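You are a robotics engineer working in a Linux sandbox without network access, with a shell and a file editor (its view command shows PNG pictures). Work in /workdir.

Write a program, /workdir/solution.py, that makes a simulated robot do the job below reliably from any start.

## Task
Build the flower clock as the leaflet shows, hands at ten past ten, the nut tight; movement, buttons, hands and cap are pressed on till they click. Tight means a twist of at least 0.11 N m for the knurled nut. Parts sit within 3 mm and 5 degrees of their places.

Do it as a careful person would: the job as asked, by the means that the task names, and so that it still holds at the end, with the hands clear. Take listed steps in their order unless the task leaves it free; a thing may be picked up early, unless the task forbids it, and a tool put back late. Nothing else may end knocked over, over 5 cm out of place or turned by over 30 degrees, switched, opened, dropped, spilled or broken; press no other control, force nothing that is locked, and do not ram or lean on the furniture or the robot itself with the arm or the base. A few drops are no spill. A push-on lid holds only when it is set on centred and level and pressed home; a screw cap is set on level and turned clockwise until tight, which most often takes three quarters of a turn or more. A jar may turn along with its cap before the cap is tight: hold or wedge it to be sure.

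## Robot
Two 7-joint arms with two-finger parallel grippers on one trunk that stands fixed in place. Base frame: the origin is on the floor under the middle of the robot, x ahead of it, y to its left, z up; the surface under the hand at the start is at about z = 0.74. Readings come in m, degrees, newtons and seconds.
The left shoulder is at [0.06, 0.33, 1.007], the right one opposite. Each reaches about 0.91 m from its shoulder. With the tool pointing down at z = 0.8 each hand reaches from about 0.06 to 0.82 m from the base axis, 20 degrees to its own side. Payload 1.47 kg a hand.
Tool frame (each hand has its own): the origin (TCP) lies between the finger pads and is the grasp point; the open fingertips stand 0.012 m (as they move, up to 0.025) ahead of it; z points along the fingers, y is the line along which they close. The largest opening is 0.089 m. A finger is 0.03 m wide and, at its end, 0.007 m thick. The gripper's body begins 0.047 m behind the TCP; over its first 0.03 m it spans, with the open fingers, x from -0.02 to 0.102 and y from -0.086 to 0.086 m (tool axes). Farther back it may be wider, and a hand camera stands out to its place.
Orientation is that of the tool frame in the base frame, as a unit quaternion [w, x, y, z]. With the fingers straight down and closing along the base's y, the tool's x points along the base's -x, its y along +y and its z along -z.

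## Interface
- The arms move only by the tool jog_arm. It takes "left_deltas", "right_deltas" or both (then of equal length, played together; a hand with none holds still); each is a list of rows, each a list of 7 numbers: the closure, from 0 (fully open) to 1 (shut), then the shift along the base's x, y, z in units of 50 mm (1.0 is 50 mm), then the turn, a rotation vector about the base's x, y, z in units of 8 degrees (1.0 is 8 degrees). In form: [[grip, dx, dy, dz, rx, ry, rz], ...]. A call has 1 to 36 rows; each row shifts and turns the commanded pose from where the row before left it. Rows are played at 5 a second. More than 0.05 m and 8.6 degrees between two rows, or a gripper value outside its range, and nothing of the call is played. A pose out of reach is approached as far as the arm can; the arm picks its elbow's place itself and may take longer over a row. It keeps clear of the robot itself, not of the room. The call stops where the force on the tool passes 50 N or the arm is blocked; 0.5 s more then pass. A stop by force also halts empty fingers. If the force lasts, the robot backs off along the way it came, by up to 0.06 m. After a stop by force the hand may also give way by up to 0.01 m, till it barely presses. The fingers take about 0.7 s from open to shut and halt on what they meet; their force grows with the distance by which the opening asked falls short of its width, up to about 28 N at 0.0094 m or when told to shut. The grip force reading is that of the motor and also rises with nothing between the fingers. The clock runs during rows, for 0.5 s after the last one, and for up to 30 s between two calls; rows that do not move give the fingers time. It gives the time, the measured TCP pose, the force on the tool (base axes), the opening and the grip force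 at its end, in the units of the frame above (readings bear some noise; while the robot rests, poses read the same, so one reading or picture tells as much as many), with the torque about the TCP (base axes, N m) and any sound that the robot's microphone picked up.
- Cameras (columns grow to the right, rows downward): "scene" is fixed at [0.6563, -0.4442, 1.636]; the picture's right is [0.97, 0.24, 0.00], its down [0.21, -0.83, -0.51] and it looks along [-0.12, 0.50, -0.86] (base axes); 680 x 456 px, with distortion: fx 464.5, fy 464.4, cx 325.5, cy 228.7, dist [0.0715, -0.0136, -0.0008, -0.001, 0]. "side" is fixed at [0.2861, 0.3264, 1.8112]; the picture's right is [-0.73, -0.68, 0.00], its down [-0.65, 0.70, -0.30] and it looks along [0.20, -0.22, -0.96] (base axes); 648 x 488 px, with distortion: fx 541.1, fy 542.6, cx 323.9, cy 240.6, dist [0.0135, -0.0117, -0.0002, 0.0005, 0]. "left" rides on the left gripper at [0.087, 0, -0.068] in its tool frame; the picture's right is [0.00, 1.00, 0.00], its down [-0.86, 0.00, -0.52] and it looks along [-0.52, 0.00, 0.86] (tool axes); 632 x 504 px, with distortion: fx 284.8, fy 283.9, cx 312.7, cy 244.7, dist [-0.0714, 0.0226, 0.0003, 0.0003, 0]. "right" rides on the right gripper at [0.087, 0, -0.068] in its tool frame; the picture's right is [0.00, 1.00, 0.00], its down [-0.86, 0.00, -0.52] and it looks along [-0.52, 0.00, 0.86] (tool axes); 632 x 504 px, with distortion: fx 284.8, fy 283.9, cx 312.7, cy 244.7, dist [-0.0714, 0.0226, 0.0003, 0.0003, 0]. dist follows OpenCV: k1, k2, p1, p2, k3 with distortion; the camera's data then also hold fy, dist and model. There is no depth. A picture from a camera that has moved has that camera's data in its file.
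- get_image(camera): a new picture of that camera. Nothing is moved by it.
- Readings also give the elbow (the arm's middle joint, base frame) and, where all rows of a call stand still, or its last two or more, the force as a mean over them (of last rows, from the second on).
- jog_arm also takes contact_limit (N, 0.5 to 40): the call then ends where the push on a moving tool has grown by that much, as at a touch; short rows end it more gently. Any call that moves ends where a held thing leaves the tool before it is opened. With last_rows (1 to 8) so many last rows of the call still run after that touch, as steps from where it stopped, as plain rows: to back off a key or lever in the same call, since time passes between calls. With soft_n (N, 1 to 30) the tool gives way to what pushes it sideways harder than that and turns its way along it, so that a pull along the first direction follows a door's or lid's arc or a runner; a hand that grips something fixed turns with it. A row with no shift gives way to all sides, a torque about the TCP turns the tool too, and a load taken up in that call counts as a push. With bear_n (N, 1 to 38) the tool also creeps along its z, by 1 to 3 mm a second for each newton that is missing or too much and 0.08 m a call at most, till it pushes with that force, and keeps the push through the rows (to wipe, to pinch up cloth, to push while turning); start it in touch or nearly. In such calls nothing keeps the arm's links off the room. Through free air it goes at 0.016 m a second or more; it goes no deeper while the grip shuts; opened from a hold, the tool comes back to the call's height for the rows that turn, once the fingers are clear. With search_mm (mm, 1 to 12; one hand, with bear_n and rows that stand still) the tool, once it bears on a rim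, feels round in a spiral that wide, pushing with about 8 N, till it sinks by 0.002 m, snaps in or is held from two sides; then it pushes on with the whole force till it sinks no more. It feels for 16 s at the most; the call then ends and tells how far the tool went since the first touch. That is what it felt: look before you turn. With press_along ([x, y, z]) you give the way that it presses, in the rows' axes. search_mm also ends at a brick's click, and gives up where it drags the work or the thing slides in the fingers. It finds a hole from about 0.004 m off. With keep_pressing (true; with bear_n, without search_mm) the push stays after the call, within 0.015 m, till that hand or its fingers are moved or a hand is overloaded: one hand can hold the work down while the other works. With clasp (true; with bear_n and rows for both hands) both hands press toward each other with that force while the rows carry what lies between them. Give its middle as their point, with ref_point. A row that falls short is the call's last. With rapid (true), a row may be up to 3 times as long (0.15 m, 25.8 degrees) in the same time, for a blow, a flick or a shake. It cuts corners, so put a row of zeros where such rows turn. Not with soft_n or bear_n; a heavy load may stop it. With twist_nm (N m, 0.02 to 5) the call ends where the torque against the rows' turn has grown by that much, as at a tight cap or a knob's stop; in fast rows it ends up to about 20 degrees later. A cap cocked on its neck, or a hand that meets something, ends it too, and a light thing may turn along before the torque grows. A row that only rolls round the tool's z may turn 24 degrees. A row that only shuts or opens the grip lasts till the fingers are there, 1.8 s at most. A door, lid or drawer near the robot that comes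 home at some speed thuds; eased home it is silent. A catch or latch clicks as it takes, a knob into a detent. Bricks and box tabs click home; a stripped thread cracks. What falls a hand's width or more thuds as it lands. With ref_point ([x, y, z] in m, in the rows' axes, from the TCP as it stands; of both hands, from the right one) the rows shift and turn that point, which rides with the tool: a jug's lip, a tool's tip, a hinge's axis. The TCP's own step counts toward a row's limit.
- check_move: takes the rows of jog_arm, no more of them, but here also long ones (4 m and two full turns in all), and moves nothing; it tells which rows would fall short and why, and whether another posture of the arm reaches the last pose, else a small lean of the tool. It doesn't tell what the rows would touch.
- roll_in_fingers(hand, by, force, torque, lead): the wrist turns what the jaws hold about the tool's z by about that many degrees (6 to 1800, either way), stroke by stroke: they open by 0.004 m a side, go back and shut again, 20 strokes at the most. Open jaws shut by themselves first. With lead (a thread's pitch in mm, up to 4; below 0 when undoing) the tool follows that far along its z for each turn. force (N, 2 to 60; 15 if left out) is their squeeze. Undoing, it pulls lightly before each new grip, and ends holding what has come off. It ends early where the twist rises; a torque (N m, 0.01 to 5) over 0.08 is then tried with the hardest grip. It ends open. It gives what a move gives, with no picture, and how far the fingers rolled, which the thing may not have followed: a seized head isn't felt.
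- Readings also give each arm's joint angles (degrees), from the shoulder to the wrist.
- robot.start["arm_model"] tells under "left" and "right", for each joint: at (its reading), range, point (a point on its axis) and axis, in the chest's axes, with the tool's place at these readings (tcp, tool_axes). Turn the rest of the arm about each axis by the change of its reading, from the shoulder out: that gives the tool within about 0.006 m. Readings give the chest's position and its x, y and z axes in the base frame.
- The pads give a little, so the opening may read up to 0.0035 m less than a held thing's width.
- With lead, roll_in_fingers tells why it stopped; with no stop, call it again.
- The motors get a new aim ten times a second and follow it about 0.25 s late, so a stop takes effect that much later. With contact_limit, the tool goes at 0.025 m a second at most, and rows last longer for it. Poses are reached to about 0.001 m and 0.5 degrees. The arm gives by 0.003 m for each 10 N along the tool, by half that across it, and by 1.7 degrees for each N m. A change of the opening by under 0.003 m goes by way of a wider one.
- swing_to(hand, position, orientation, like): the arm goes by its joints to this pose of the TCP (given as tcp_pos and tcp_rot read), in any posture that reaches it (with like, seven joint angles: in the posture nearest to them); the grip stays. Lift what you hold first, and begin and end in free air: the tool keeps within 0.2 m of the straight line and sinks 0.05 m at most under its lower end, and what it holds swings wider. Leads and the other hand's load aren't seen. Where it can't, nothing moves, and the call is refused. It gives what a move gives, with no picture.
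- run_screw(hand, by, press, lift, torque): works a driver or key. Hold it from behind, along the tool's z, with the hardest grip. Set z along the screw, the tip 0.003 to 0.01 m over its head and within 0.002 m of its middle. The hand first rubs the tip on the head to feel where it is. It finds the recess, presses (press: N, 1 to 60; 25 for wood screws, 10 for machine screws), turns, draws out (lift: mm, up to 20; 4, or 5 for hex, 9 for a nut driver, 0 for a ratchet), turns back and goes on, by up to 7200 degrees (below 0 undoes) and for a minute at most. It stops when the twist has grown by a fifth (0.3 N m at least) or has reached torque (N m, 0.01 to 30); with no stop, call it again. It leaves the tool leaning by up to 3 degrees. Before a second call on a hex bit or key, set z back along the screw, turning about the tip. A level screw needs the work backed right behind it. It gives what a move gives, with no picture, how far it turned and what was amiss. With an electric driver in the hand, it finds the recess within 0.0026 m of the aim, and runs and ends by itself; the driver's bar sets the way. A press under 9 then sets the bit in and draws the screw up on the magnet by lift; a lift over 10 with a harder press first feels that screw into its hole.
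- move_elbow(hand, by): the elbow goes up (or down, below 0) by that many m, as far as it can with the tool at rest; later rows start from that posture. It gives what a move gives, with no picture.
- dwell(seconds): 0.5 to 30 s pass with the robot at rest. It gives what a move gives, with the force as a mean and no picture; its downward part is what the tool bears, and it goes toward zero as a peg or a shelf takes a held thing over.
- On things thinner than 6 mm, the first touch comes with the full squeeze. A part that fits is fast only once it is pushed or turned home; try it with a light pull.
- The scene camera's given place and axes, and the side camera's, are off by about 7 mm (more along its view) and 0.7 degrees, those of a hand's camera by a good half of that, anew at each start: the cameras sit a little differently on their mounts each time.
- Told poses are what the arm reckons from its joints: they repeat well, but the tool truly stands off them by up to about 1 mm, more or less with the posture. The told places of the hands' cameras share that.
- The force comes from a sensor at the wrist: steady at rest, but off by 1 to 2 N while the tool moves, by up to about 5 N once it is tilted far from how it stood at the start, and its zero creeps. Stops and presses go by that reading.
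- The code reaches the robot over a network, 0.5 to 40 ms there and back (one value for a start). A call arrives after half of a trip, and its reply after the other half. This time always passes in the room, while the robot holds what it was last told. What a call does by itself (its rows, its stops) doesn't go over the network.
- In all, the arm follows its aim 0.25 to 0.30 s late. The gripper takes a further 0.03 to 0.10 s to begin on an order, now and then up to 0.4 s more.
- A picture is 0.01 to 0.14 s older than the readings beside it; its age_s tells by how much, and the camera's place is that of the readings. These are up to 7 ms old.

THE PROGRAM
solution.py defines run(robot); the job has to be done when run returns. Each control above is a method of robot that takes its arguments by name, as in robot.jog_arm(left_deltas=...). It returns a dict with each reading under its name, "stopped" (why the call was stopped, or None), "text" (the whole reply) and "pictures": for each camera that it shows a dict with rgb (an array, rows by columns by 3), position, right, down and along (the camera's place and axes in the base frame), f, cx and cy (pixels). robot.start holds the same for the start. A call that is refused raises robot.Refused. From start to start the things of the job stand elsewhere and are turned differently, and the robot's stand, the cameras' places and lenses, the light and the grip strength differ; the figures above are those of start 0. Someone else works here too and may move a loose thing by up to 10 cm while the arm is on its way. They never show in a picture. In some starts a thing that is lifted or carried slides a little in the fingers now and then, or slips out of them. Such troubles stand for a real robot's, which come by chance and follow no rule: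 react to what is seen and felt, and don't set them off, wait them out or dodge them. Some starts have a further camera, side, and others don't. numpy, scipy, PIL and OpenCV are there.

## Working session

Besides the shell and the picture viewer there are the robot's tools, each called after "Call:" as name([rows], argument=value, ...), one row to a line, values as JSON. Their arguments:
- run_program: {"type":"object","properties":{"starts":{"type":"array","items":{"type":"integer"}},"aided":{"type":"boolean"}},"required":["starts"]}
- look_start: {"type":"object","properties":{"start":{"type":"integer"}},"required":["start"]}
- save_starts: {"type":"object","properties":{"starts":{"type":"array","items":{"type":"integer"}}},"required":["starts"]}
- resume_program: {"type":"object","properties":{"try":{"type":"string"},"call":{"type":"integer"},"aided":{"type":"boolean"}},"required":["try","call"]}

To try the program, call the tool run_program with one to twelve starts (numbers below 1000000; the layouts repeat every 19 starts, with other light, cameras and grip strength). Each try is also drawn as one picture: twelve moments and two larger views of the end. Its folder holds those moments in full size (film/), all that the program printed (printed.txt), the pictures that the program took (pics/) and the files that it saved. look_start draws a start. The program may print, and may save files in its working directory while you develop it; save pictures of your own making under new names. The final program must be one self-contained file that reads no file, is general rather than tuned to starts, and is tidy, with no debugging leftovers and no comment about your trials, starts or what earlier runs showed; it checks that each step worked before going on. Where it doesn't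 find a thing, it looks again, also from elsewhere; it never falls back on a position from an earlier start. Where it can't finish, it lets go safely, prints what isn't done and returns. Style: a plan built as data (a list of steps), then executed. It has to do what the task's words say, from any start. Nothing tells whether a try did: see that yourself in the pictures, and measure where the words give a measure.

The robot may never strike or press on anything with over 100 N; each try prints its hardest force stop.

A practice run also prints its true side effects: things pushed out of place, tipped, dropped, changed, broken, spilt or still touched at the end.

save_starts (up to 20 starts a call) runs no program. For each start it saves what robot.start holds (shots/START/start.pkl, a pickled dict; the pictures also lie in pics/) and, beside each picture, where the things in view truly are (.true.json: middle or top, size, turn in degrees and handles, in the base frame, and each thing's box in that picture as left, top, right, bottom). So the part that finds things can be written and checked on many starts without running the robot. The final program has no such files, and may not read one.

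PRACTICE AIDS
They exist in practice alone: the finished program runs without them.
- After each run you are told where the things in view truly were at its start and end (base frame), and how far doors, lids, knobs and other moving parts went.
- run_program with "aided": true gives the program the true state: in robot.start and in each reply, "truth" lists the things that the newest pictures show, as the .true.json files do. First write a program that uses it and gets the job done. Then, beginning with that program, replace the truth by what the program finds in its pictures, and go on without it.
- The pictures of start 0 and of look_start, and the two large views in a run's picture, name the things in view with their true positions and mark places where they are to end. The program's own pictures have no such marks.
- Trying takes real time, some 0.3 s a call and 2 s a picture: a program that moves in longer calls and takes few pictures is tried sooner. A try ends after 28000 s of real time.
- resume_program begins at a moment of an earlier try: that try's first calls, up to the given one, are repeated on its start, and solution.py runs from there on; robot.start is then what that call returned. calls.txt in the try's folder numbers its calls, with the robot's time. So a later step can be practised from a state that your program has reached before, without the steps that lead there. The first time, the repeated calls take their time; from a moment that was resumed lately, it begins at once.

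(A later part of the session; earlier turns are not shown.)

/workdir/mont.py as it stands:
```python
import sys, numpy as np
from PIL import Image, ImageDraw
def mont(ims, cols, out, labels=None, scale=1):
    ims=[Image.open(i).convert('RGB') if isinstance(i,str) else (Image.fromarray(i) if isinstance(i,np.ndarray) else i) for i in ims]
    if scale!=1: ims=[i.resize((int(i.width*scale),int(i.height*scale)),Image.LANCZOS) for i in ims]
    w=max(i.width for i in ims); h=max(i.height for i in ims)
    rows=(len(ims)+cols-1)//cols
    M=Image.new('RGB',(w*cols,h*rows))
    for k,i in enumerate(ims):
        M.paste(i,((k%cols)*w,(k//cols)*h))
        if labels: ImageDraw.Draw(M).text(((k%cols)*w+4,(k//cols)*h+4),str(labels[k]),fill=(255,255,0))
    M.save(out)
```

View /workdir/v/a.png

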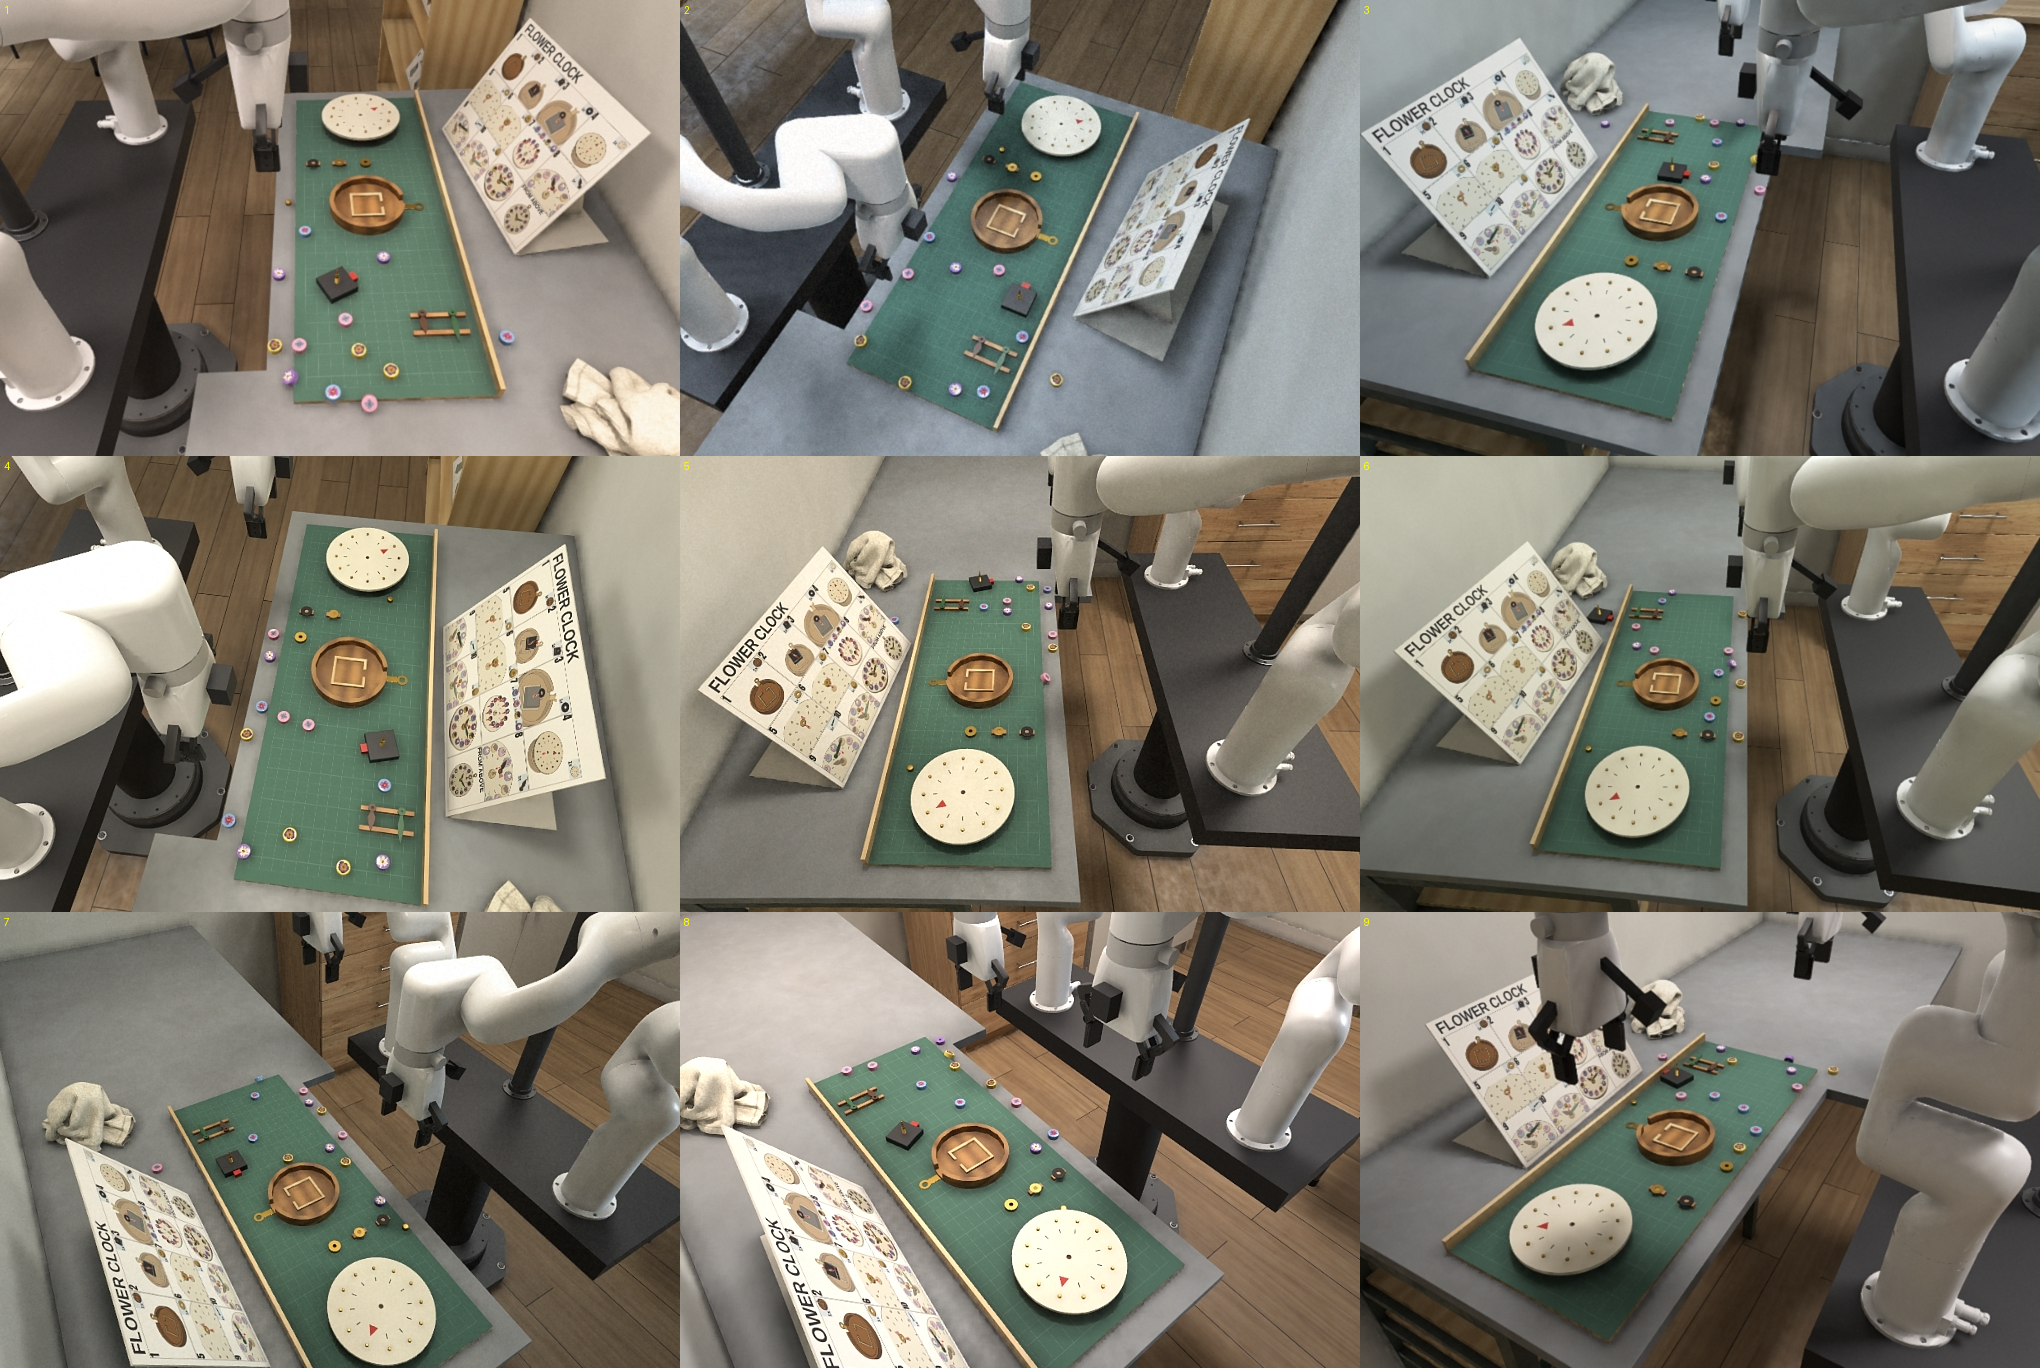

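View /workdir/v/b.png

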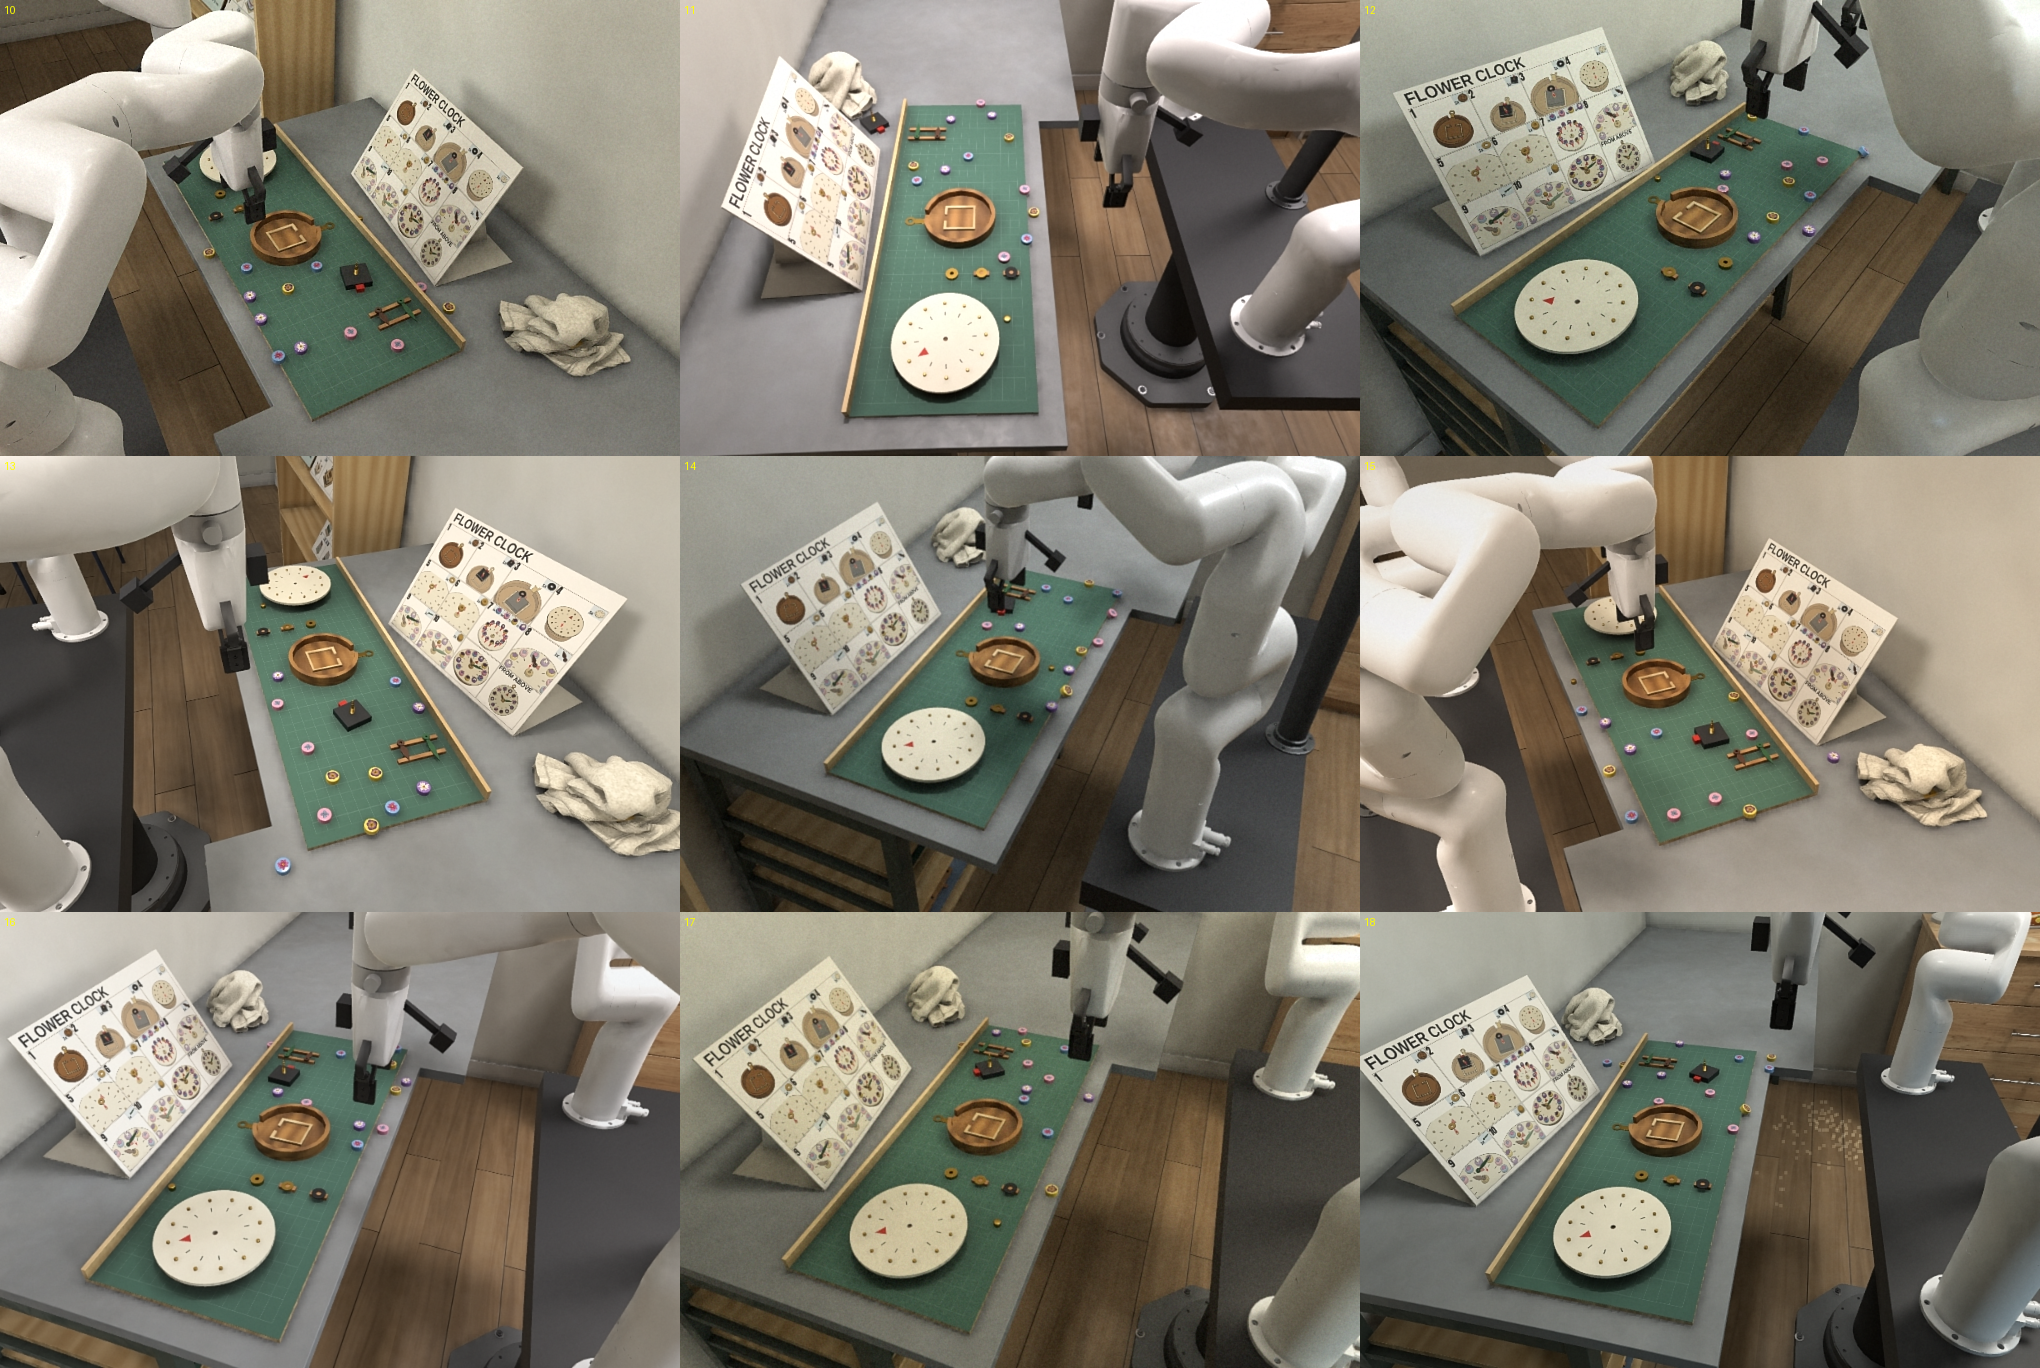

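```bash
cd /workdir; python3 -c "
import json,glob,pickle
for i in range(19):
    T={}
    for f in glob.glob(f'shots/{i}/pics/*.true.json'):
        for t in json.load(open(f))['things']:
            T[(t['name'],tuple(t['centre']))]=t
    s=pickle.load(open(f'shots/{i}/start.pkl','rb'))
    print(i,'L',s['left_tcp_pos'],s['left_tcp_rot'],'R',s['right_tcp_pos'],s['right_tcp_rot'],s['chest position'], list(s['pictures']))
    print('   ', '; '.join(f\"{k[0].replace(' flower button','')} {t['centre']} {t['yaw']:.0f}\" for k,t in sorted(T.items()) if 'button' not in k[0]))
    b=[t['centre'] for k,t in T.items() if 'button' in k[0]]
    import numpy as np
    print('   ',len(b),np.min(b,0),np.max(b,0))
"
```

```text
0 L [0.5691, 0.3276, 0.9972] [0.001, -0.002, 1.0, 0.0] R [0.3774, -0.1071, 1.0772] [0.0, 0.0, 1.0, 0.0] [-0.0001, 0.0001, 1.0071] ['scene', 'right', 'left', 'side']
    brass washer [0.492, 0.265, 0.758] -90; clock dial [0.552, 0.42, 0.774] -55; clock movement [0.658, -0.259, 0.774] -93; knurled nut [0.552, 0.265, 0.753] -90; rubber washer [0.432, 0.265, 0.758] -90
    11 [ 0.394 -0.297  0.754] [0.674 0.033 0.754]
1 L [0.3781, 0.1018, 1.0735] [0.0, 0.0, 1.0, 0.0] R [0.4234, -0.187, 1.0809] [0.0, 0.0, 1.0, 0.0] [0.0001, -0.0001, 1.007] ['scene', 'right', 'left', 'side']
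    brass washer [0.542, 0.165, 0.758] -90; clock dial [0.602, 0.32, 0.774] -55; clock movement [0.524, -0.182, 0.774] -62; knurled nut [0.602, 0.165, 0.753] -90; rubber washer [0.482, 0.165, 0.758] -90
    11 [ 0.41  -0.407  0.745] [ 0.611 -0.048  0.754]
2 L [0.4493, 0.2137, 1.051] [0.0, 0.001, 1.0, 0.002] R [0.4295, -0.1724, 1.0368] [0.0, 0.0, 1.0, 0.0] [0.0, 0.0, 1.0071] ['scene', 'right', 'left', 'side']
    brass washer [0.442, 0.265, 0.758] -90; clock dial [0.502, 0.42, 0.774] -55; clock movement [0.594, -0.039, 0.774] 0; knurled nut [0.502, 0.265, 0.753] -90; rubber washer [0.382, 0.265, 0.758] -90
    11 [ 0.314 -0.29   0.745] [0.724 0.19  0.754]
3 L [0.425, 0.1828, 1.0146] [0.0, 0.0, 1.0, 0.0] R [0.5764, -0.2561, 0.9945] [0.0, 0.0, 1.0, 0.0] [-0.0, 0.0001, 1.0069] ['scene', 'right', 'left', 'side']
    brass washer [0.592, 0.215, 0.758] -90; clock dial [0.652, 0.37, 0.774] -55; clock movement [0.653, -0.076, 0.774] 93; knurled nut [0.652, 0.215, 0.753] -90; rubber washer [0.532, 0.215, 0.758] -90
    11 [ 0.459 -0.343  0.745] [0.895 0.048 0.754]
4 L [0.4157, 0.2037, 1.0381] [0.0, 0.0, 1.0, 0.0] R [0.4155, -0.2047, 1.0574] [0.0, -0.001, 1.0, 0.001] [0.0001, 0.0, 1.007] ['scene', 'right', 'left', 'side']
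    brass washer [0.542, 0.215, 0.758] -90; clock dial [0.602, 0.37, 0.774] -55; clock movement [0.664, -0.085, 0.774] 106; knurled nut [0.479, 0.146, 0.753] 118; rubber washer [0.482, 0.215, 0.758] -90
    11 [ 0.409 -0.31   0.745] [0.687 0.152 0.754]
5 L [0.4215, 0.1913, 1.0349] [0.0, -0.001, 1.0, 0.0] R [0.4224, -0.1898, 1.0643] [0.0, 0.0, 1.0, 0.0] [0.0, 0.0001, 1.0072] ['scene', 'right', 'left', 'side']
    brass washer [0.542, 0.265, 0.758] -90; clock dial [0.602, 0.42, 0.774] -55; clock movement [0.61, -0.275, 0.774] 108; knurled nut [0.602, 0.265, 0.753] -90; rubber washer [0.482, 0.265, 0.758] -90
    11 [ 0.412 -0.298  0.745] [0.84  0.101 0.754]
6 L [0.4108, 0.2131, 1.0406] [0.0, 0.0, 1.0, 0.001] R [0.434, -0.1617, 1.0579] [0.001, 0.0, 1.0, 0.0] [0.0, -0.0001, 1.007] ['scene', 'right', 'left', 'side']
    brass washer [0.542, 0.215, 0.758] -90; clock dial [0.602, 0.37, 0.774] -55; clock movement [0.817, -0.203, 0.765] 79; knurled nut [0.471, 0.11, 0.753] -146; rubber washer [0.482, 0.215, 0.758] -90
    11 [ 0.413 -0.342  0.745] [0.707 0.205 0.754]
7 L [0.4412, 0.1388, 0.999] [0.0, 0.002, 1.0, 0.001] R [0.3707, -0.2772, 1.0978] [0.001, 0.0, 1.0, -0.001] [0.0001, 0.0001, 1.007] ['scene', 'right', 'left', 'side']
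    brass washer [0.542, 0.165, 0.758] -90; clock dial [0.602, 0.32, 0.774] -55; clock movement [0.694, -0.139, 0.774] 0; knurled nut [0.602, 0.165, 0.753] -90; rubber washer [0.482, 0.165, 0.758] -90
    11 [ 0.414 -0.339  0.745] [0.845 0.121 0.754]
8 L [0.454, 0.2244, 1.0723] [-0.001, 0.0, 1.0, 0.0] R [0.4422, -0.1377, 0.9972] [-0.002, 0.002, 1.0, 0.001] [-0.0001, 0.0, 1.0069] ['scene', 'right', 'left', 'side']
    brass washer [0.542, 0.165, 0.758] -90; clock dial [0.602, 0.32, 0.774] -55; clock movement [0.663, -0.116, 0.774] 113; knurled nut [0.602, 0.165, 0.753] -90; rubber washer [0.482, 0.165, 0.758] -90
    11 [ 0.411 -0.387  0.745] [0.668 0.085 0.754]
9 L [0.4992, 0.4324, 1.0758] [0.0, 0.0, 1.0, 0.0] R [0.3866, -0.0663, 1.0608] [0.001, 0.0, 1.0, 0.0] [0.0002, 0.0001, 1.0069] ['scene', 'right', 'left', 'side']
    brass washer [0.492, 0.315, 0.758] -90; clock dial [0.552, 0.47, 0.774] -55; clock movement [0.669, -0.035, 0.774] -103; knurled nut [0.415, 0.195, 0.753] 0; rubber washer [0.432, 0.315, 0.758] -90
    11 [ 0.359 -0.266  0.745] [0.758 0.133 0.754]
10 L [0.4108, 0.2859, 1.0391] [0.001, 0.001, 1.0, 0.0] R [0.3808, -0.0912, 1.0854] [0.001, 0.002, 1.0, -0.001] [-0.0001, 0.0001, 1.0069] ['scene', 'right', 'left', 'side']
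    brass washer [0.492, 0.265, 0.758] -90; clock dial [0.552, 0.42, 0.774] -55; clock movement [0.619, -0.058, 0.774] 164; knurled nut [0.471, 0.339, 0.753] 173; rubber washer [0.432, 0.265, 0.758] -90
    11 [ 0.379 -0.241  0.745] [0.747 0.166 0.754]
11 L [0.3876, 0.2512, 1.0603] [0.0, 0.0, 1.0, 0.0] R [0.3838, -0.5658, 1.0565] [0.0, 0.0, 1.0, 0.0] [-0.0002, -0.0, 1.0069] ['scene', 'right', 'left', 'side']
    brass washer [0.592, 0.215, 0.758] -90; clock dial [0.652, 0.37, 0.774] -55; clock movement [0.88, -0.27, 0.765] 38; knurled nut [0.652, 0.215, 0.753] -90; rubber washer [0.532, 0.215, 0.758] -90
    11 [ 0.477 -0.348  0.745] [0.762 0.176 0.754]
12 L [0.3882, 0.0503, 1.079] [0.0, -0.001, 1.0, -0.001] R [0.4752, -0.4301, 0.9922] [0.0, 0.0, 1.0, 0.0] [0.0002, -0.0001, 1.0071] ['scene', 'right', 'left', 'side']
    brass washer [0.492, 0.165, 0.758] -90; clock dial [0.552, 0.32, 0.774] -55; clock movement [0.664, -0.187, 0.774] -176; knurled nut [0.43, 0.085, 0.753] -79; rubber washer [0.432, 0.165, 0.758] -90
    11 [ 0.36  -0.401  0.745] [ 0.669 -0.003  0.754]
13 L [0.3711, 0.1244, 1.0855] [0.0, -0.001, 1.0, 0.0] R [0.3868, -0.2531, 1.0662] [-0.001, 0.0, 1.0, 0.0] [-0.0001, 0.0, 1.007] ['scene', 'right', 'left', 'side']
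    brass washer [0.542, 0.165, 0.758] -90; clock dial [0.602, 0.32, 0.774] -55; clock movement [0.598, -0.153, 0.774] 14; knurled nut [0.602, 0.165, 0.753] -90; rubber washer [0.482, 0.165, 0.758] -90
    11 [ 0.463 -0.396  0.754] [ 0.736 -0.002  0.754]
14 L [0.4531, 0.0967, 0.9911] [0.0, -0.001, 1.0, 0.0] R [0.3993, -0.234, 1.0611] [0.0, 0.0, 1.0, 0.0] [-0.0001, 0.0001, 1.0071] ['scene', 'right', 'left', 'side']
    brass washer [0.442, 0.165, 0.758] -90; clock dial [0.502, 0.32, 0.774] -55; clock movement [0.591, -0.192, 0.774] 17; knurled nut [0.502, 0.165, 0.753] -90; rubber washer [0.382, 0.165, 0.758] -90
    11 [ 0.329 -0.39   0.745] [0.591 0.113 0.754]
15 L [0.4542, 0.2705, 1.0044] [0.0, 0.0, 1.0, 0.0] R [0.3766, -0.1086, 1.0675] [0.0, -0.001, 1.0, 0.0] [-0.0001, -0.0, 1.007] ['scene', 'right', 'left', 'side']
    brass washer [0.442, 0.265, 0.758] -90; clock dial [0.502, 0.42, 0.774] -55; clock movement [0.531, -0.088, 0.774] 88; knurled nut [0.502, 0.265, 0.753] -90; rubber washer [0.382, 0.265, 0.758] -90
    11 [ 0.311 -0.299  0.745] [0.744 0.104 0.754]
16 L [0.4554, 0.0845, 0.9998] [-0.001, -0.001, 1.0, 0.0] R [0.5513, -0.2885, 1.0059] [0.001, 0.001, 1.0, -0.001] [0.0001, 0.0001, 1.007] ['scene', 'right', 'left', 'side']
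    brass washer [0.592, 0.115, 0.758] -90; clock dial [0.652, 0.27, 0.774] -55; clock movement [0.737, -0.228, 0.774] 175; knurled nut [0.652, 0.115, 0.753] -90; rubber washer [0.532, 0.115, 0.758] -90
    11 [ 0.464 -0.433  0.745] [ 0.828 -0.039  0.754]
17 L [0.4286, 0.1737, 1.075] [0.0, 0.0, 1.0, 0.0] R [0.5215, -0.2416, 0.9918] [0.0, 0.0, 1.0, 0.0] [-0.0, 0.0001, 1.0071] ['scene', 'right', 'left', 'side']
    brass washer [0.592, 0.215, 0.758] -90; clock dial [0.652, 0.37, 0.774] -55; clock movement [0.719, -0.133, 0.774] -46; knurled nut [0.652, 0.215, 0.753] -90; rubber washer [0.532, 0.215, 0.758] -90
    11 [ 0.462 -0.339  0.745] [0.83  0.184 0.754]
18 L [0.376, 0.1096, 1.0901] [-0.001, -0.001, 1.0, 0.0] R [0.3833, -0.2595, 1.0626] [0.001, 0.0, 1.0, 0.0] [0.0001, -0.0, 1.007] ['scene', 'right', 'left', 'side']
    brass washer [0.542, 0.165, 0.758] -90; clock dial [0.602, 0.32, 0.774] -55; clock movement [0.56, -0.232, 0.774] -21; knurled nut [0.602, 0.165, 0.753] -90; rubber washer [0.482, 0.165, 0.758] -90
    11 [ 0.4   -0.386  0.745] [ 0.825 -0.021  0.754]
```

```bash
cd /workdir; cat > geo.py <<'E'
import numpy as np, cv2, json, pickle
def load_cam(p):
    c=json.load(open(p[:-4]+'.json'))
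    c={k:(np.array(v) if isinstance(v,list) else v) for k,v in c.items()}
    c['rgb']=cv2.imread(p)[:,:,::-1].copy()
    return c
def K(c): return np.array([[c['f'],0,c['cx']],[0,c.get('fy',c['f']),c['cy']],[0,0,1.]])
def Rc(c): return np.array([c['right'],c['down'],c['along']],float)
def rays(c,uv):
    uv=np.array(uv,float).reshape(-1,1,2)
    n=cv2.undistortPointsIter(uv,K(c),np.array(c['dist'],float),None,None,(3,50,1e-9)).reshape(-1,2)
    d=np.c_[n,np.ones(len(n))]@Rc(c)
    return d/np.linalg.norm(d,axis=1)[:,None]
def onz(c,uv,z):
    d=rays(c,uv); p=np.array(c['position'])
    return p+d*((z-p[2])/d[:,2])[:,None]
def proj(c,P):
    P=np.array(P,float); sh=P.shape[:-1]
    q=(P.reshape(-1,3)-c['position'])@Rc(c).T
    x=q[:,0]/q[:,2]; y=q[:,1]/q[:,2]; r=x*x+y*y
    k1,k2,p1,p2,k3=c['dist']
    s=1+k1*r+k2*r*r+k3*r**3
    u=x*s+2*p1*x*y+p2*(r+2*x*x); v=y*s+p1*(r+2*y*y)+2*p2*x*y
    return np.c_[u*c['f']+c['cx'],v*c.get('fy',c['f'])+c['cy']].reshape(*sh,2)
def tri(obs):
    A=np.zeros((3,3)); b=np.zeros(3)
    for c,uv in obs:
        d=rays(c,uv)[0]; M=np.eye(3)-np.outer(d,d); A+=M; b+=M@c['position']
    return np.linalg.solve(A,b)
def ortho(c,cx,cy,z,half,res):
    "top view: up=+x, left=+y"
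    n=int(2*half/res)
    g=(np.arange(n)-(n-1)/2)*res
    X=cx-g[:,None]+0*g[None]; Y=cy-g[None]+0*g[:,None]
    uv=proj(c,np.dstack([X,Y,np.full_like(X,z)])).astype(np.float32)
    return cv2.remap(c['rgb'],uv[...,0],uv[...,1],cv2.INTER_CUBIC)
E
python3 -c "
from geo import *
a=load_cam('shots/0/pics/000_scene.png'); b=load_cam('shots/0/pics/000_side.png')
print(tri([(a,(556,121)),(b,(95,98))]))
print(tri([(a,(439,183)),(b,(190,212))]))
print(tri([(a,(408,335)),(b,(348,100))]))
print(onz(b,[(300,240),(265,208),(360,118)],0.755))
print(onz(a,[(265,183),(268,198)],0.745))
"
```

```text
[0.90718028 0.227224   1.01318092]
[0.75173037 0.23529839 0.76854473]
[ 0.70801513 -0.1577201   0.7986178 ]
[[ 0.54592182  0.12074782  0.755     ]
 [ 0.64729102  0.12045791  0.755     ]
 [ 0.64368902 -0.17073128  0.755     ]]
[[0.35872428 0.15637579 0.745     ]
 [0.37854927 0.11714009 0.745     ]]
```

```bash
cd /workdir; cat > dev.py <<'E'
import numpy as np, pickle, os
from scipy.spatial.transform import Rotation as Rot
DOWN=np.array([[-1.,0,0],[0,1,0],[0,0,-1]])
def Rz(a): return Rot.from_euler('z',a,degrees=True).as_matrix()
def Ry(a): return Rot.from_euler('y',a,degrees=True).as_matrix()
def Rx(a): return Rot.from_euler('x',a,degrees=True).as_matrix()
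def q2R(q): return Rot.from_quat([q[1],q[2],q[3],q[0]]).as_matrix()
class Dev:
    def __init__(s,robot):
        s.r=robot; s.last=robot.start; s.grip={'left':0.,'right':0.}; s.n=0
    def pos(s,h): return np.array(s.last[h+'_tcp_pos'])
    def rot(s,h): return q2R(s.last[h+'_tcp_rot'])
    def rows(s,h,p,R=None,g=None,step=0.04,astep=7):
        g=s.grip[h] if g is None else g
        d=np.array(p)-s.pos(h)
        w=np.zeros(3) if R is None else Rot.from_matrix(R@s.rot(h).T).as_rotvec(degrees=True)
        n=int(max(1,np.ceil(np.linalg.norm(d)/step),np.ceil(np.linalg.norm(w)/astep)))
        return [[g,*(d/n/0.05),*(w/n/8)]]*n
    def jog(s,h,rows,**k):
        s.grip[h]=rows[-1][0]
        for i in range(0,len(rows),36):
            s.last=s.r.jog_arm(**{h+'_deltas':[[float(x) for x in r] for r in rows[i:i+36]]},**k)
            if s.last['stopped']: print('STOPPED',s.last['stopped']); break
        return s.last
    def go(s,h,p,R=None,g=None,step=0.04,astep=7,**k):
        return s.jog(h,s.rows(h,p,R,g,step,astep),**k)
    def setgrip(s,h,g): return s.jog(h,[[g,0,0,0,0,0,0]])
    def show(s,h,tag=''):
        L=s.last
        print(tag,h,'t',L['time'],'pos',L[h+'_tcp_pos'],'rot',L[h+'_tcp_rot'],'F',L[h+'_wrist_force'],'T',L[h+'_ft_torque'],'w',L[h+'_gripper_width'],'gf',L[h+'_grasp_force'],'q',L[h+'_joint angles'],'stop',L['stopped'])
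    def pic(s,c):
        r=s.r.get_image(camera=c); return r['pictures'][c]
    def campos(s,campos,R):
        return np.array(campos)-R@np.array([0.087,0,-0.068])
E
cat > solution.py <<'E'
import sys; sys.path.insert(0,'/workdir')
import os, numpy as np
from dev import *
def run(robot):
    print(os.getcwd(), os.listdir('.'), [m for m in dir(robot) if not m.startswith('_')])
    d=Dev(robot); h='right'
    d.go('left',[0.45,0.5,1.05])
    print(d.last['text']); print(list(d.last), list(d.last['pictures']))
    R=Ry(-27)@DOWN
    n=np.array([-0.85,0,0.53]); up=np.array([0.53,0,0.85]); c=np.array([0.83,0.03,0.885])
    d.go(h,d.campos(c+n*0.27,R),R); d.show(h); r=robot.get_image(camera=h); print(r['text'], list(r))
    for u in (0.07,-0.02,-0.09):
        for y in (0.15,0.05,-0.05,-0.15):
            d.go(h,d.campos(c+n*0.16+up*(u-0.02)+np.array([0,y,0]),R),R); d.show(h); d.pic(h)
        d.go(h,d.campos(c+n*0.2+up*u+np.array([0,0.15,0]),R),R)
E
```

```text
(no output)
```

Call:
run_program(starts=[0], aided=true)

```text
start 0: the program ran to its end; ended at 27 s after 30 calls; force stops 0; side effects: none; picture: runs/002_start0/film.png
truly, at the start (base frame, m): rubber washer middle [0.432, 0.265, 0.758], turned -90.0 degrees; brass washer middle [0.492, 0.265, 0.758], turned -90.0 degrees; clock dial middle [0.552, 0.42, 0.774], turned -55.0 degrees; clock movement middle [0.658, -0.259, 0.774], turned -93.0 degrees; knurled nut middle [0.552, 0.265, 0.753], turned -90.0 degrees; purple flower button middle [0.674, -0.039, 0.754], turned -77.0 degrees; yellow flower button middle [0.667, -0.097, 0.754], turned 104.0 degrees; pink flower button middle [0.394, 0.033, 0.754], turned -69.0 degrees; blue flower button middle [0.567, -0.044,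 0.754], turned -13.0 degrees; purple flower button middle [0.46, -0.256, 0.754], turned 133.0 degrees; yellow flower button middle [0.531, -0.297, 0.754], turned 160.0 degrees; pink flower button middle [0.401, -0.023, 0.754], turned 151.0 degrees; blue flower button middle [0.623, -0.069, 0.754], turned -20.0 degrees; purple flower button middle [0.401, -0.199, 0.754], turned -38.0 degrees; yellow flower button middle [0.485, -0.186, 0.754], turned 83.0 degrees; pink flower button middle [0.576, -0.222, 0.754], turned -10.0 degrees
truly, at the end (base frame, m): rubber washer middle [0.432, 0.265, 0.758], turned -90.0 degrees; brass washer middle [0.492, 0.265, 0.758], turned -90.0 degrees; clock dial middle [0.552, 0.42, 0.774], turned -55.0 degrees; clock movement middle [0.658, -0.259, 0.774], turned -93.0 degrees; knurled nut middle [0.552, 0.265, 0.753], turned -90.0 degrees; purple flower button middle [0.674, -0.039, 0.754], turned -77.0 degrees; yellow flower button middle [0.667, -0.097, 0.754], turned 104.0 degrees; pink flower button middle [0.394, 0.033, 0.754], turned -69.0 degrees; blue flower button middle [0.567, -0.044, 0.754], turned -13.0 degrees; purple flower button middle [0.46, -0.256, 0.754], turned 133.0 degrees; yellow flower button middle [0.531, -0.297, 0.754], turned 160.0 degrees; pink flower button middle [0.401, -0.023, 0.754], turned 151.0 degrees; blue flower button middle [0.623, -0.069, 0.754], turned -20.0 degrees; purple flower button middle [0.401, -0.199, 0.754], turned -38.0 degrees; yellow flower button middle [0.485, -0.186, 0.754], turned 83.0 degrees; pink flower button middle [0.576, -0.222, 0.754], turned -10.0 degrees
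1, 1.0069] rot [0.233, 0.002, 0.973, 0.001] F [-0.1, 0.2, 0.7] T [-0.03, 0.01, 0.0] w 0.0888 gf 0.0 q [42.4, 39.6, -15.9, 64.5, -4.7, 53.9, -145.7] stop None
taken ['stopped', 'text', 'taken', 'truth', 'pictures']
 right t 6.4 pos [0.7381, 0.0674, 1.0025] rot [0.233, 0.001, 0.972, 0.001] F [-0.2, -0.1, 0.5] T [0.02, 0.01, 0.01] w 0.0888 gf 0.1 q [37.6, 62.6, -14.1, 24.3, -2.0, 70.8, -146.0] stop None
 right t 7.2 pos [0.7381, 0.0674, 1.0028] rot [0.233, 0.001, 0.972, 0.001] F [-0.3, -0.3, 0.5] T [0.04, 0.0, 0.02] w 0.0888 gf 0.0 q [37.6, 62.6, -14.1, 24.4, -2.0, 70.8, -146.0] stop None
 right t 8.0 pos [0.744, 0.0592, 1.0011] rot [0.234, 0.002, 0.972, 0.003] F [-0.3, -0.4, 0.6] T [0.03, 0.01, 0.04] w 0.0888 gf 0.1 q [35.8, 66.7, -14.2, 16.9, -1.0, 73.7, -147.0] stop None
 right t 9.8 pos [0.8289, -0.1204, 0.9909] rot [0.233, -0.003, 0.973, -0.002] F [-0.1, 0.0, 0.3] T [0.0, 0.0, 0.01] w 0.0888 gf 0.0 q [18.1, 71.7, -9.6, 9.6, 1.4, 73.0, -163.3] stop None
 right t 11.5 pos [0.8234, -0.087, 0.9883] rot [0.233, -0.003, 0.972, -0.002] F [-0.3, 0.0, 0.6] T [0.0, 0.0, 0.01] w 0.0888 gf 0.0 q [22.3, 64.8, -10.4, 23.1, 0.4, 66.9, -160.5] stop None
 right t 13.3 pos [0.8075, -0.0328, 0.9639] rot [0.234, -0.002, 0.972, -0.001] F [-0.4, -0.2, 0.3] T [0.02, -0.03, 0.02] w 0.0888 gf 0.1 q [26.6, 68.1, -11.2, 21.0, -0.6, 66.4, -155.4] stop None
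 right t 15.2 pos [0.781, -0.0191, 0.9135] rot [0.232, -0.001, 0.973, 0.003] F [-0.1, 0.1, 0.1] T [-0.01, 0.01, 0.01] w 0.0888 gf 0.0 q [32.4, 53.3, -12.4, 56.3, -2.3, 46.7, -151.8] stop None
 right t 16.6 pos [0.7814, -0.1203, 0.9158] rot [0.235, 0.001, 0.972, 0.0] F [-0.2, 0.2, 0.6] T [-0.03, 0.0, -0.01] w 0.0888 gf 0.0 q [25.2, 42.4, -10.6, 75.1, -2.4, 37.2, -159.2] stop None
 right t 19.2 pos [0.7638, 0.0597, 0.9311] rot [0.234, 0.0, 0.972, -0.002] F [-0.3, 0.3, 0.3] T [-0.04, -0.02, -0.01] w 0.0888 gf 0.0 q [35.1, 70.1, -11.9, 22.4, -3.9, 65.1, -145.7] stop None
 right t 20.5 pos [0.7433, 0.0808, 0.8545] rot [0.233, 0.002, 0.973, 0.001] F [-0.4, 0.0, -0.1] T [-0.01, -0.06, 0.01] w 0.0888 gf 0.0 q [40.2, 63.6, -13.5, 47.1, -4.7, 48.0, -140.8] stop None
 right t 21.9 pos [0.7441, -0.0203, 0.8558] rot [0.234, -0.001, 0.972, 0.001] F [0.0, 0.2, 0.1] T [-0.04, 0.0, 0.0] w 0.0888 gf 0.1 q [36.5, 48.1, -14.2, 75.7, -3.9, 33.0, -148.2] stop None
 right t 23.9 pos [0.7438, -0.1184, 0.855] rot [0.232, 0.0, 0.973, -0.002] F [-0.3, -0.1, 0.2] T [0.0, -0.04, 0.01] w 0.0888 gf 0.2 q [27.9, 40.0, -11.5, 89.5, -4.4, 25.9, -155.8] stop None
```

```bash
cd /workdir; ls runs/002_start0 runs/002_start0/pics | head -60; head -c 3500 runs/002_start0/printed.txt; head -20 runs/002_start0/calls.txt | cut -c1-300
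```

```text
runs/002_start0:
calls.txt
film
film.png
pics
printed.txt
solution.py

runs/002_start0/pics:
000_left.json
000_left.png
000_right.json
000_right.png
000_scene.json
000_scene.png
000_side.json
000_side.png
004_right.json
004_right.png
006_right.json
006_right.png
008_right.json
008_right.png
010_right.json
010_right.png
012_right.json
012_right.png
016_right.json
016_right.png
018_right.json
018_right.png
020_right.json
020_right.png
023_right.json
023_right.png
026_right.json
026_right.png
028_right.json
028_right.png
031_right.json
031_right.png
033_right.json
033_right.png
/workdir/runs/002_start0 ['.link', 'solution.py', 'printed.txt', 'pics'] ['Refused', 'start']
time: 2.6
left_tcp_pos: [0.4499, 0.4993, 1.0502]
left_tcp_rot: [0.002, -0.002, 1.0, 0.0]
left_wrist_force: [-0.1, -0.1, -0.1]
left_ft_torque: [0.01, -0.01, 0.01]
left_gripper_width: 0.0888
left_grasp_force: 0.0
left_joint angles: [74.8, -56.1, -62.7, 110.4, -48.5, 99.2, -162.6]
left_elbow: [0.0449, 0.564, 1.1901]
right_tcp_pos: [0.3774, -0.1073, 1.0772]
right_tcp_rot: [0.0, 0.0, 1.0, 0.0]
right_wrist_force: [-0.3, -0.2, 0.1]
right_ft_torque: [0.02, -0.04, 0.0]
right_gripper_width: 0.0888
right_grasp_force: 0.2
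right_joint angles: [49.5, -18.2, -12.1, 116.9, -3.8, 80.9, -141.4]
right_elbow: [0.041, -0.3701, 1.3008]
left joints allow a turn about the tool's z of: [20.0, -360.0]
chest position: [-0.0001, 0.0001, 1.0071]
chest axes: [[1.0, 0.0, 0.0], [0.0, 1.0, 0.0], [0.0, 0.0, 1.0]]
['stopped', 'text', 'time', 'left_tcp_pos', 'left_tcp_rot', 'left_wrist_force', 'left_ft_torque', 'left_gripper_width', 'left_grasp_force', 'left_joint angles', 'left_elbow', 'right_tcp_pos', 'right_tcp_rot', 'right_wrist_force', 'right_ft_torque', 'right_gripper_width', 'right_grasp_force', 'right_joint angles', 'right_elbow', "left joints allow a turn about the tool's z of", 'chest position', 'chest axes', 'truth', 'pictures'] []
 right t 5.2 pos [0.7084, 0.0301, 1.0069] rot [0.233, 0.002, 0.973, 0.001] F [-0.1, 0.2, 0.7] T [-0.03, 0.01, 0.0] w 0.0888 gf 0.0 q [42.4, 39.6, -15.9, 64.5, -4.7, 53.9, -145.7] stop None
taken ['stopped', 'text', 'taken', 'truth', 'pictures']
 right t 6.4 pos [0.7381, 0.0674, 1.0025] rot [0.233, 0.001, 0.972, 0.001] F [-0.2, -0.1, 0.5] T [0.02, 0.01, 0.01] w 0.0888 gf 0.1 q [37.6, 62.6, -14.1, 24.3, -2.0, 70.8, -146.0] stop None
 right t 7.2 pos [0.7381, 0.0674, 1.0028] rot [0.233, 0.001, 0.972, 0.001] F [-0.3, -0.3, 0.5] T [0.04, 0.0, 0.02] w 0.0888 gf 0.0 q [37.6, 62.6, -14.1, 24.4, -2.0, 70.8, -146.0] stop None
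 right t 8.0 pos [0.744, 0.0592, 1.0011] rot [0.234, 0.002, 0.972, 0.003] F [-0.3, -0.4, 0.6] T [0.03, 0.01, 0.04] w 0.0888 gf 0.1 q [35.8, 66.7, -14.2, 16.9, -1.0, 73.7, -147.0] stop None
 right t 9.8 pos [0.8289, -0.1204, 0.9909] rot [0.233, -0.003, 0.973, -0.002] F [-0.1, 0.0, 0.3] T [0.0, 0.0, 0.01] w 0.0888 gf 0.0 q [18.1, 71.7, -9.6, 9.6, 1.4, 73.0, -163.3] stop None
 right t 11.5 pos [0.8234, -0.087, 0.9883] rot [0.233, -0.003, 0.972, -0.002] F [-0.3, 0.0, 0.6] T [0.0, 0.0, 0.01] w 0.0888 gf 0.0 q [22.3, 64.8, -10.4, 23.1, 0.4, 66.9, -160.5] stop None
 right t 13.3 pos [0.8075, -0.0328, 0.9639] rot [0.234, -0.002, 0.972, -0.001] F [-0.4, -0.2, 0.3] T [0.02, -0.03, 0.02] w 0.0888 gf 0.1 q [26.6, 68.1, -11.2, 21.0, -0.6, 66.4, -155.4] stop None
 right t 15.2 pos [0.781, -0.0191, 0.9135] rot [0.232, -0.001, 0.973, 0.003] F [-0.1, 0.1, 0.1] T [-0.01, 0.01, 0.01] w 0.0888 gf 0.0 q [32.4, 53.3, -12.4, 56.3, -2.3, 46.7, -151.8] stop None
 right t 16.6 pos [0.7814, -0.1203, 0.9158] rot [0.235, 0.001, 0.972, 0.0] F [-0.2, 0.2, 0.6] T [-0.03, 0.0, -0.01] w 0.0888 gf 0.0 q [25.2, 42.4, -10.6, 75.1, -2.4, 37.2, -159.2] stop None
 right t 19.2 pos [0.7638, 0.0597, 0.9311] rot [0.234, 0.0, 0.972, -0.002] F [-0.3, 0.3, 0.3] T [-0.04, -0.02, -0.01] w 0.0888 gf 0.0 q [35.1, 70.1, -11.9, 22.4, -3.9, 65.1, -145.7] stop None
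 right t 20.5 pos [0.7433, 0.0808, 0.8545] rot [0.233, 0.002, 0.973, 0.001] F [-0.4, 0.0, -0.1] T [-0.01, -0.06, 0.01] w 0.0888 gf 0.0 q [40.2, 63.6, -13.5, 47.1, -4.7, 48.0, -140.8] stop None
 right t 21.9 pos [0.7441, -1 2.6 s jog_arm
2 5.2 s jog_arm
3 5.2 s get_image
4 6.4 s jog_arm
5 6.4 s get_image
6 7.2 s jog_arm
7 7.2 s get_image
8 8.0 s jog_arm
9 8.0 s get_image
10 9.8 s jog_arm
11 9.8 s get_image
12 10.7 s jog_arm
13 11.5 s jog_arm
14 11.5 s get_image
15 13.3 s jog_arm
16 13.3 s get_image
17 15.2 s jog_arm
18 15.2 s get_image
19 16.6 s jog_arm
20 16.6 s get_image
```

```bash
cd /workdir; python3 -c "
from mont import *
import glob
f=sorted(glob.glob('runs/002_start0/pics/0[0-9][0-9]_right.png'))[1:]
ims=[Image.open(x).rotate(180) for x in f]
mont(ims[:6],3,'v/a.png',f[:6]); mont(ims[6:],3,'v/b.png',f[6:])
"
```

```text
(no output)
```

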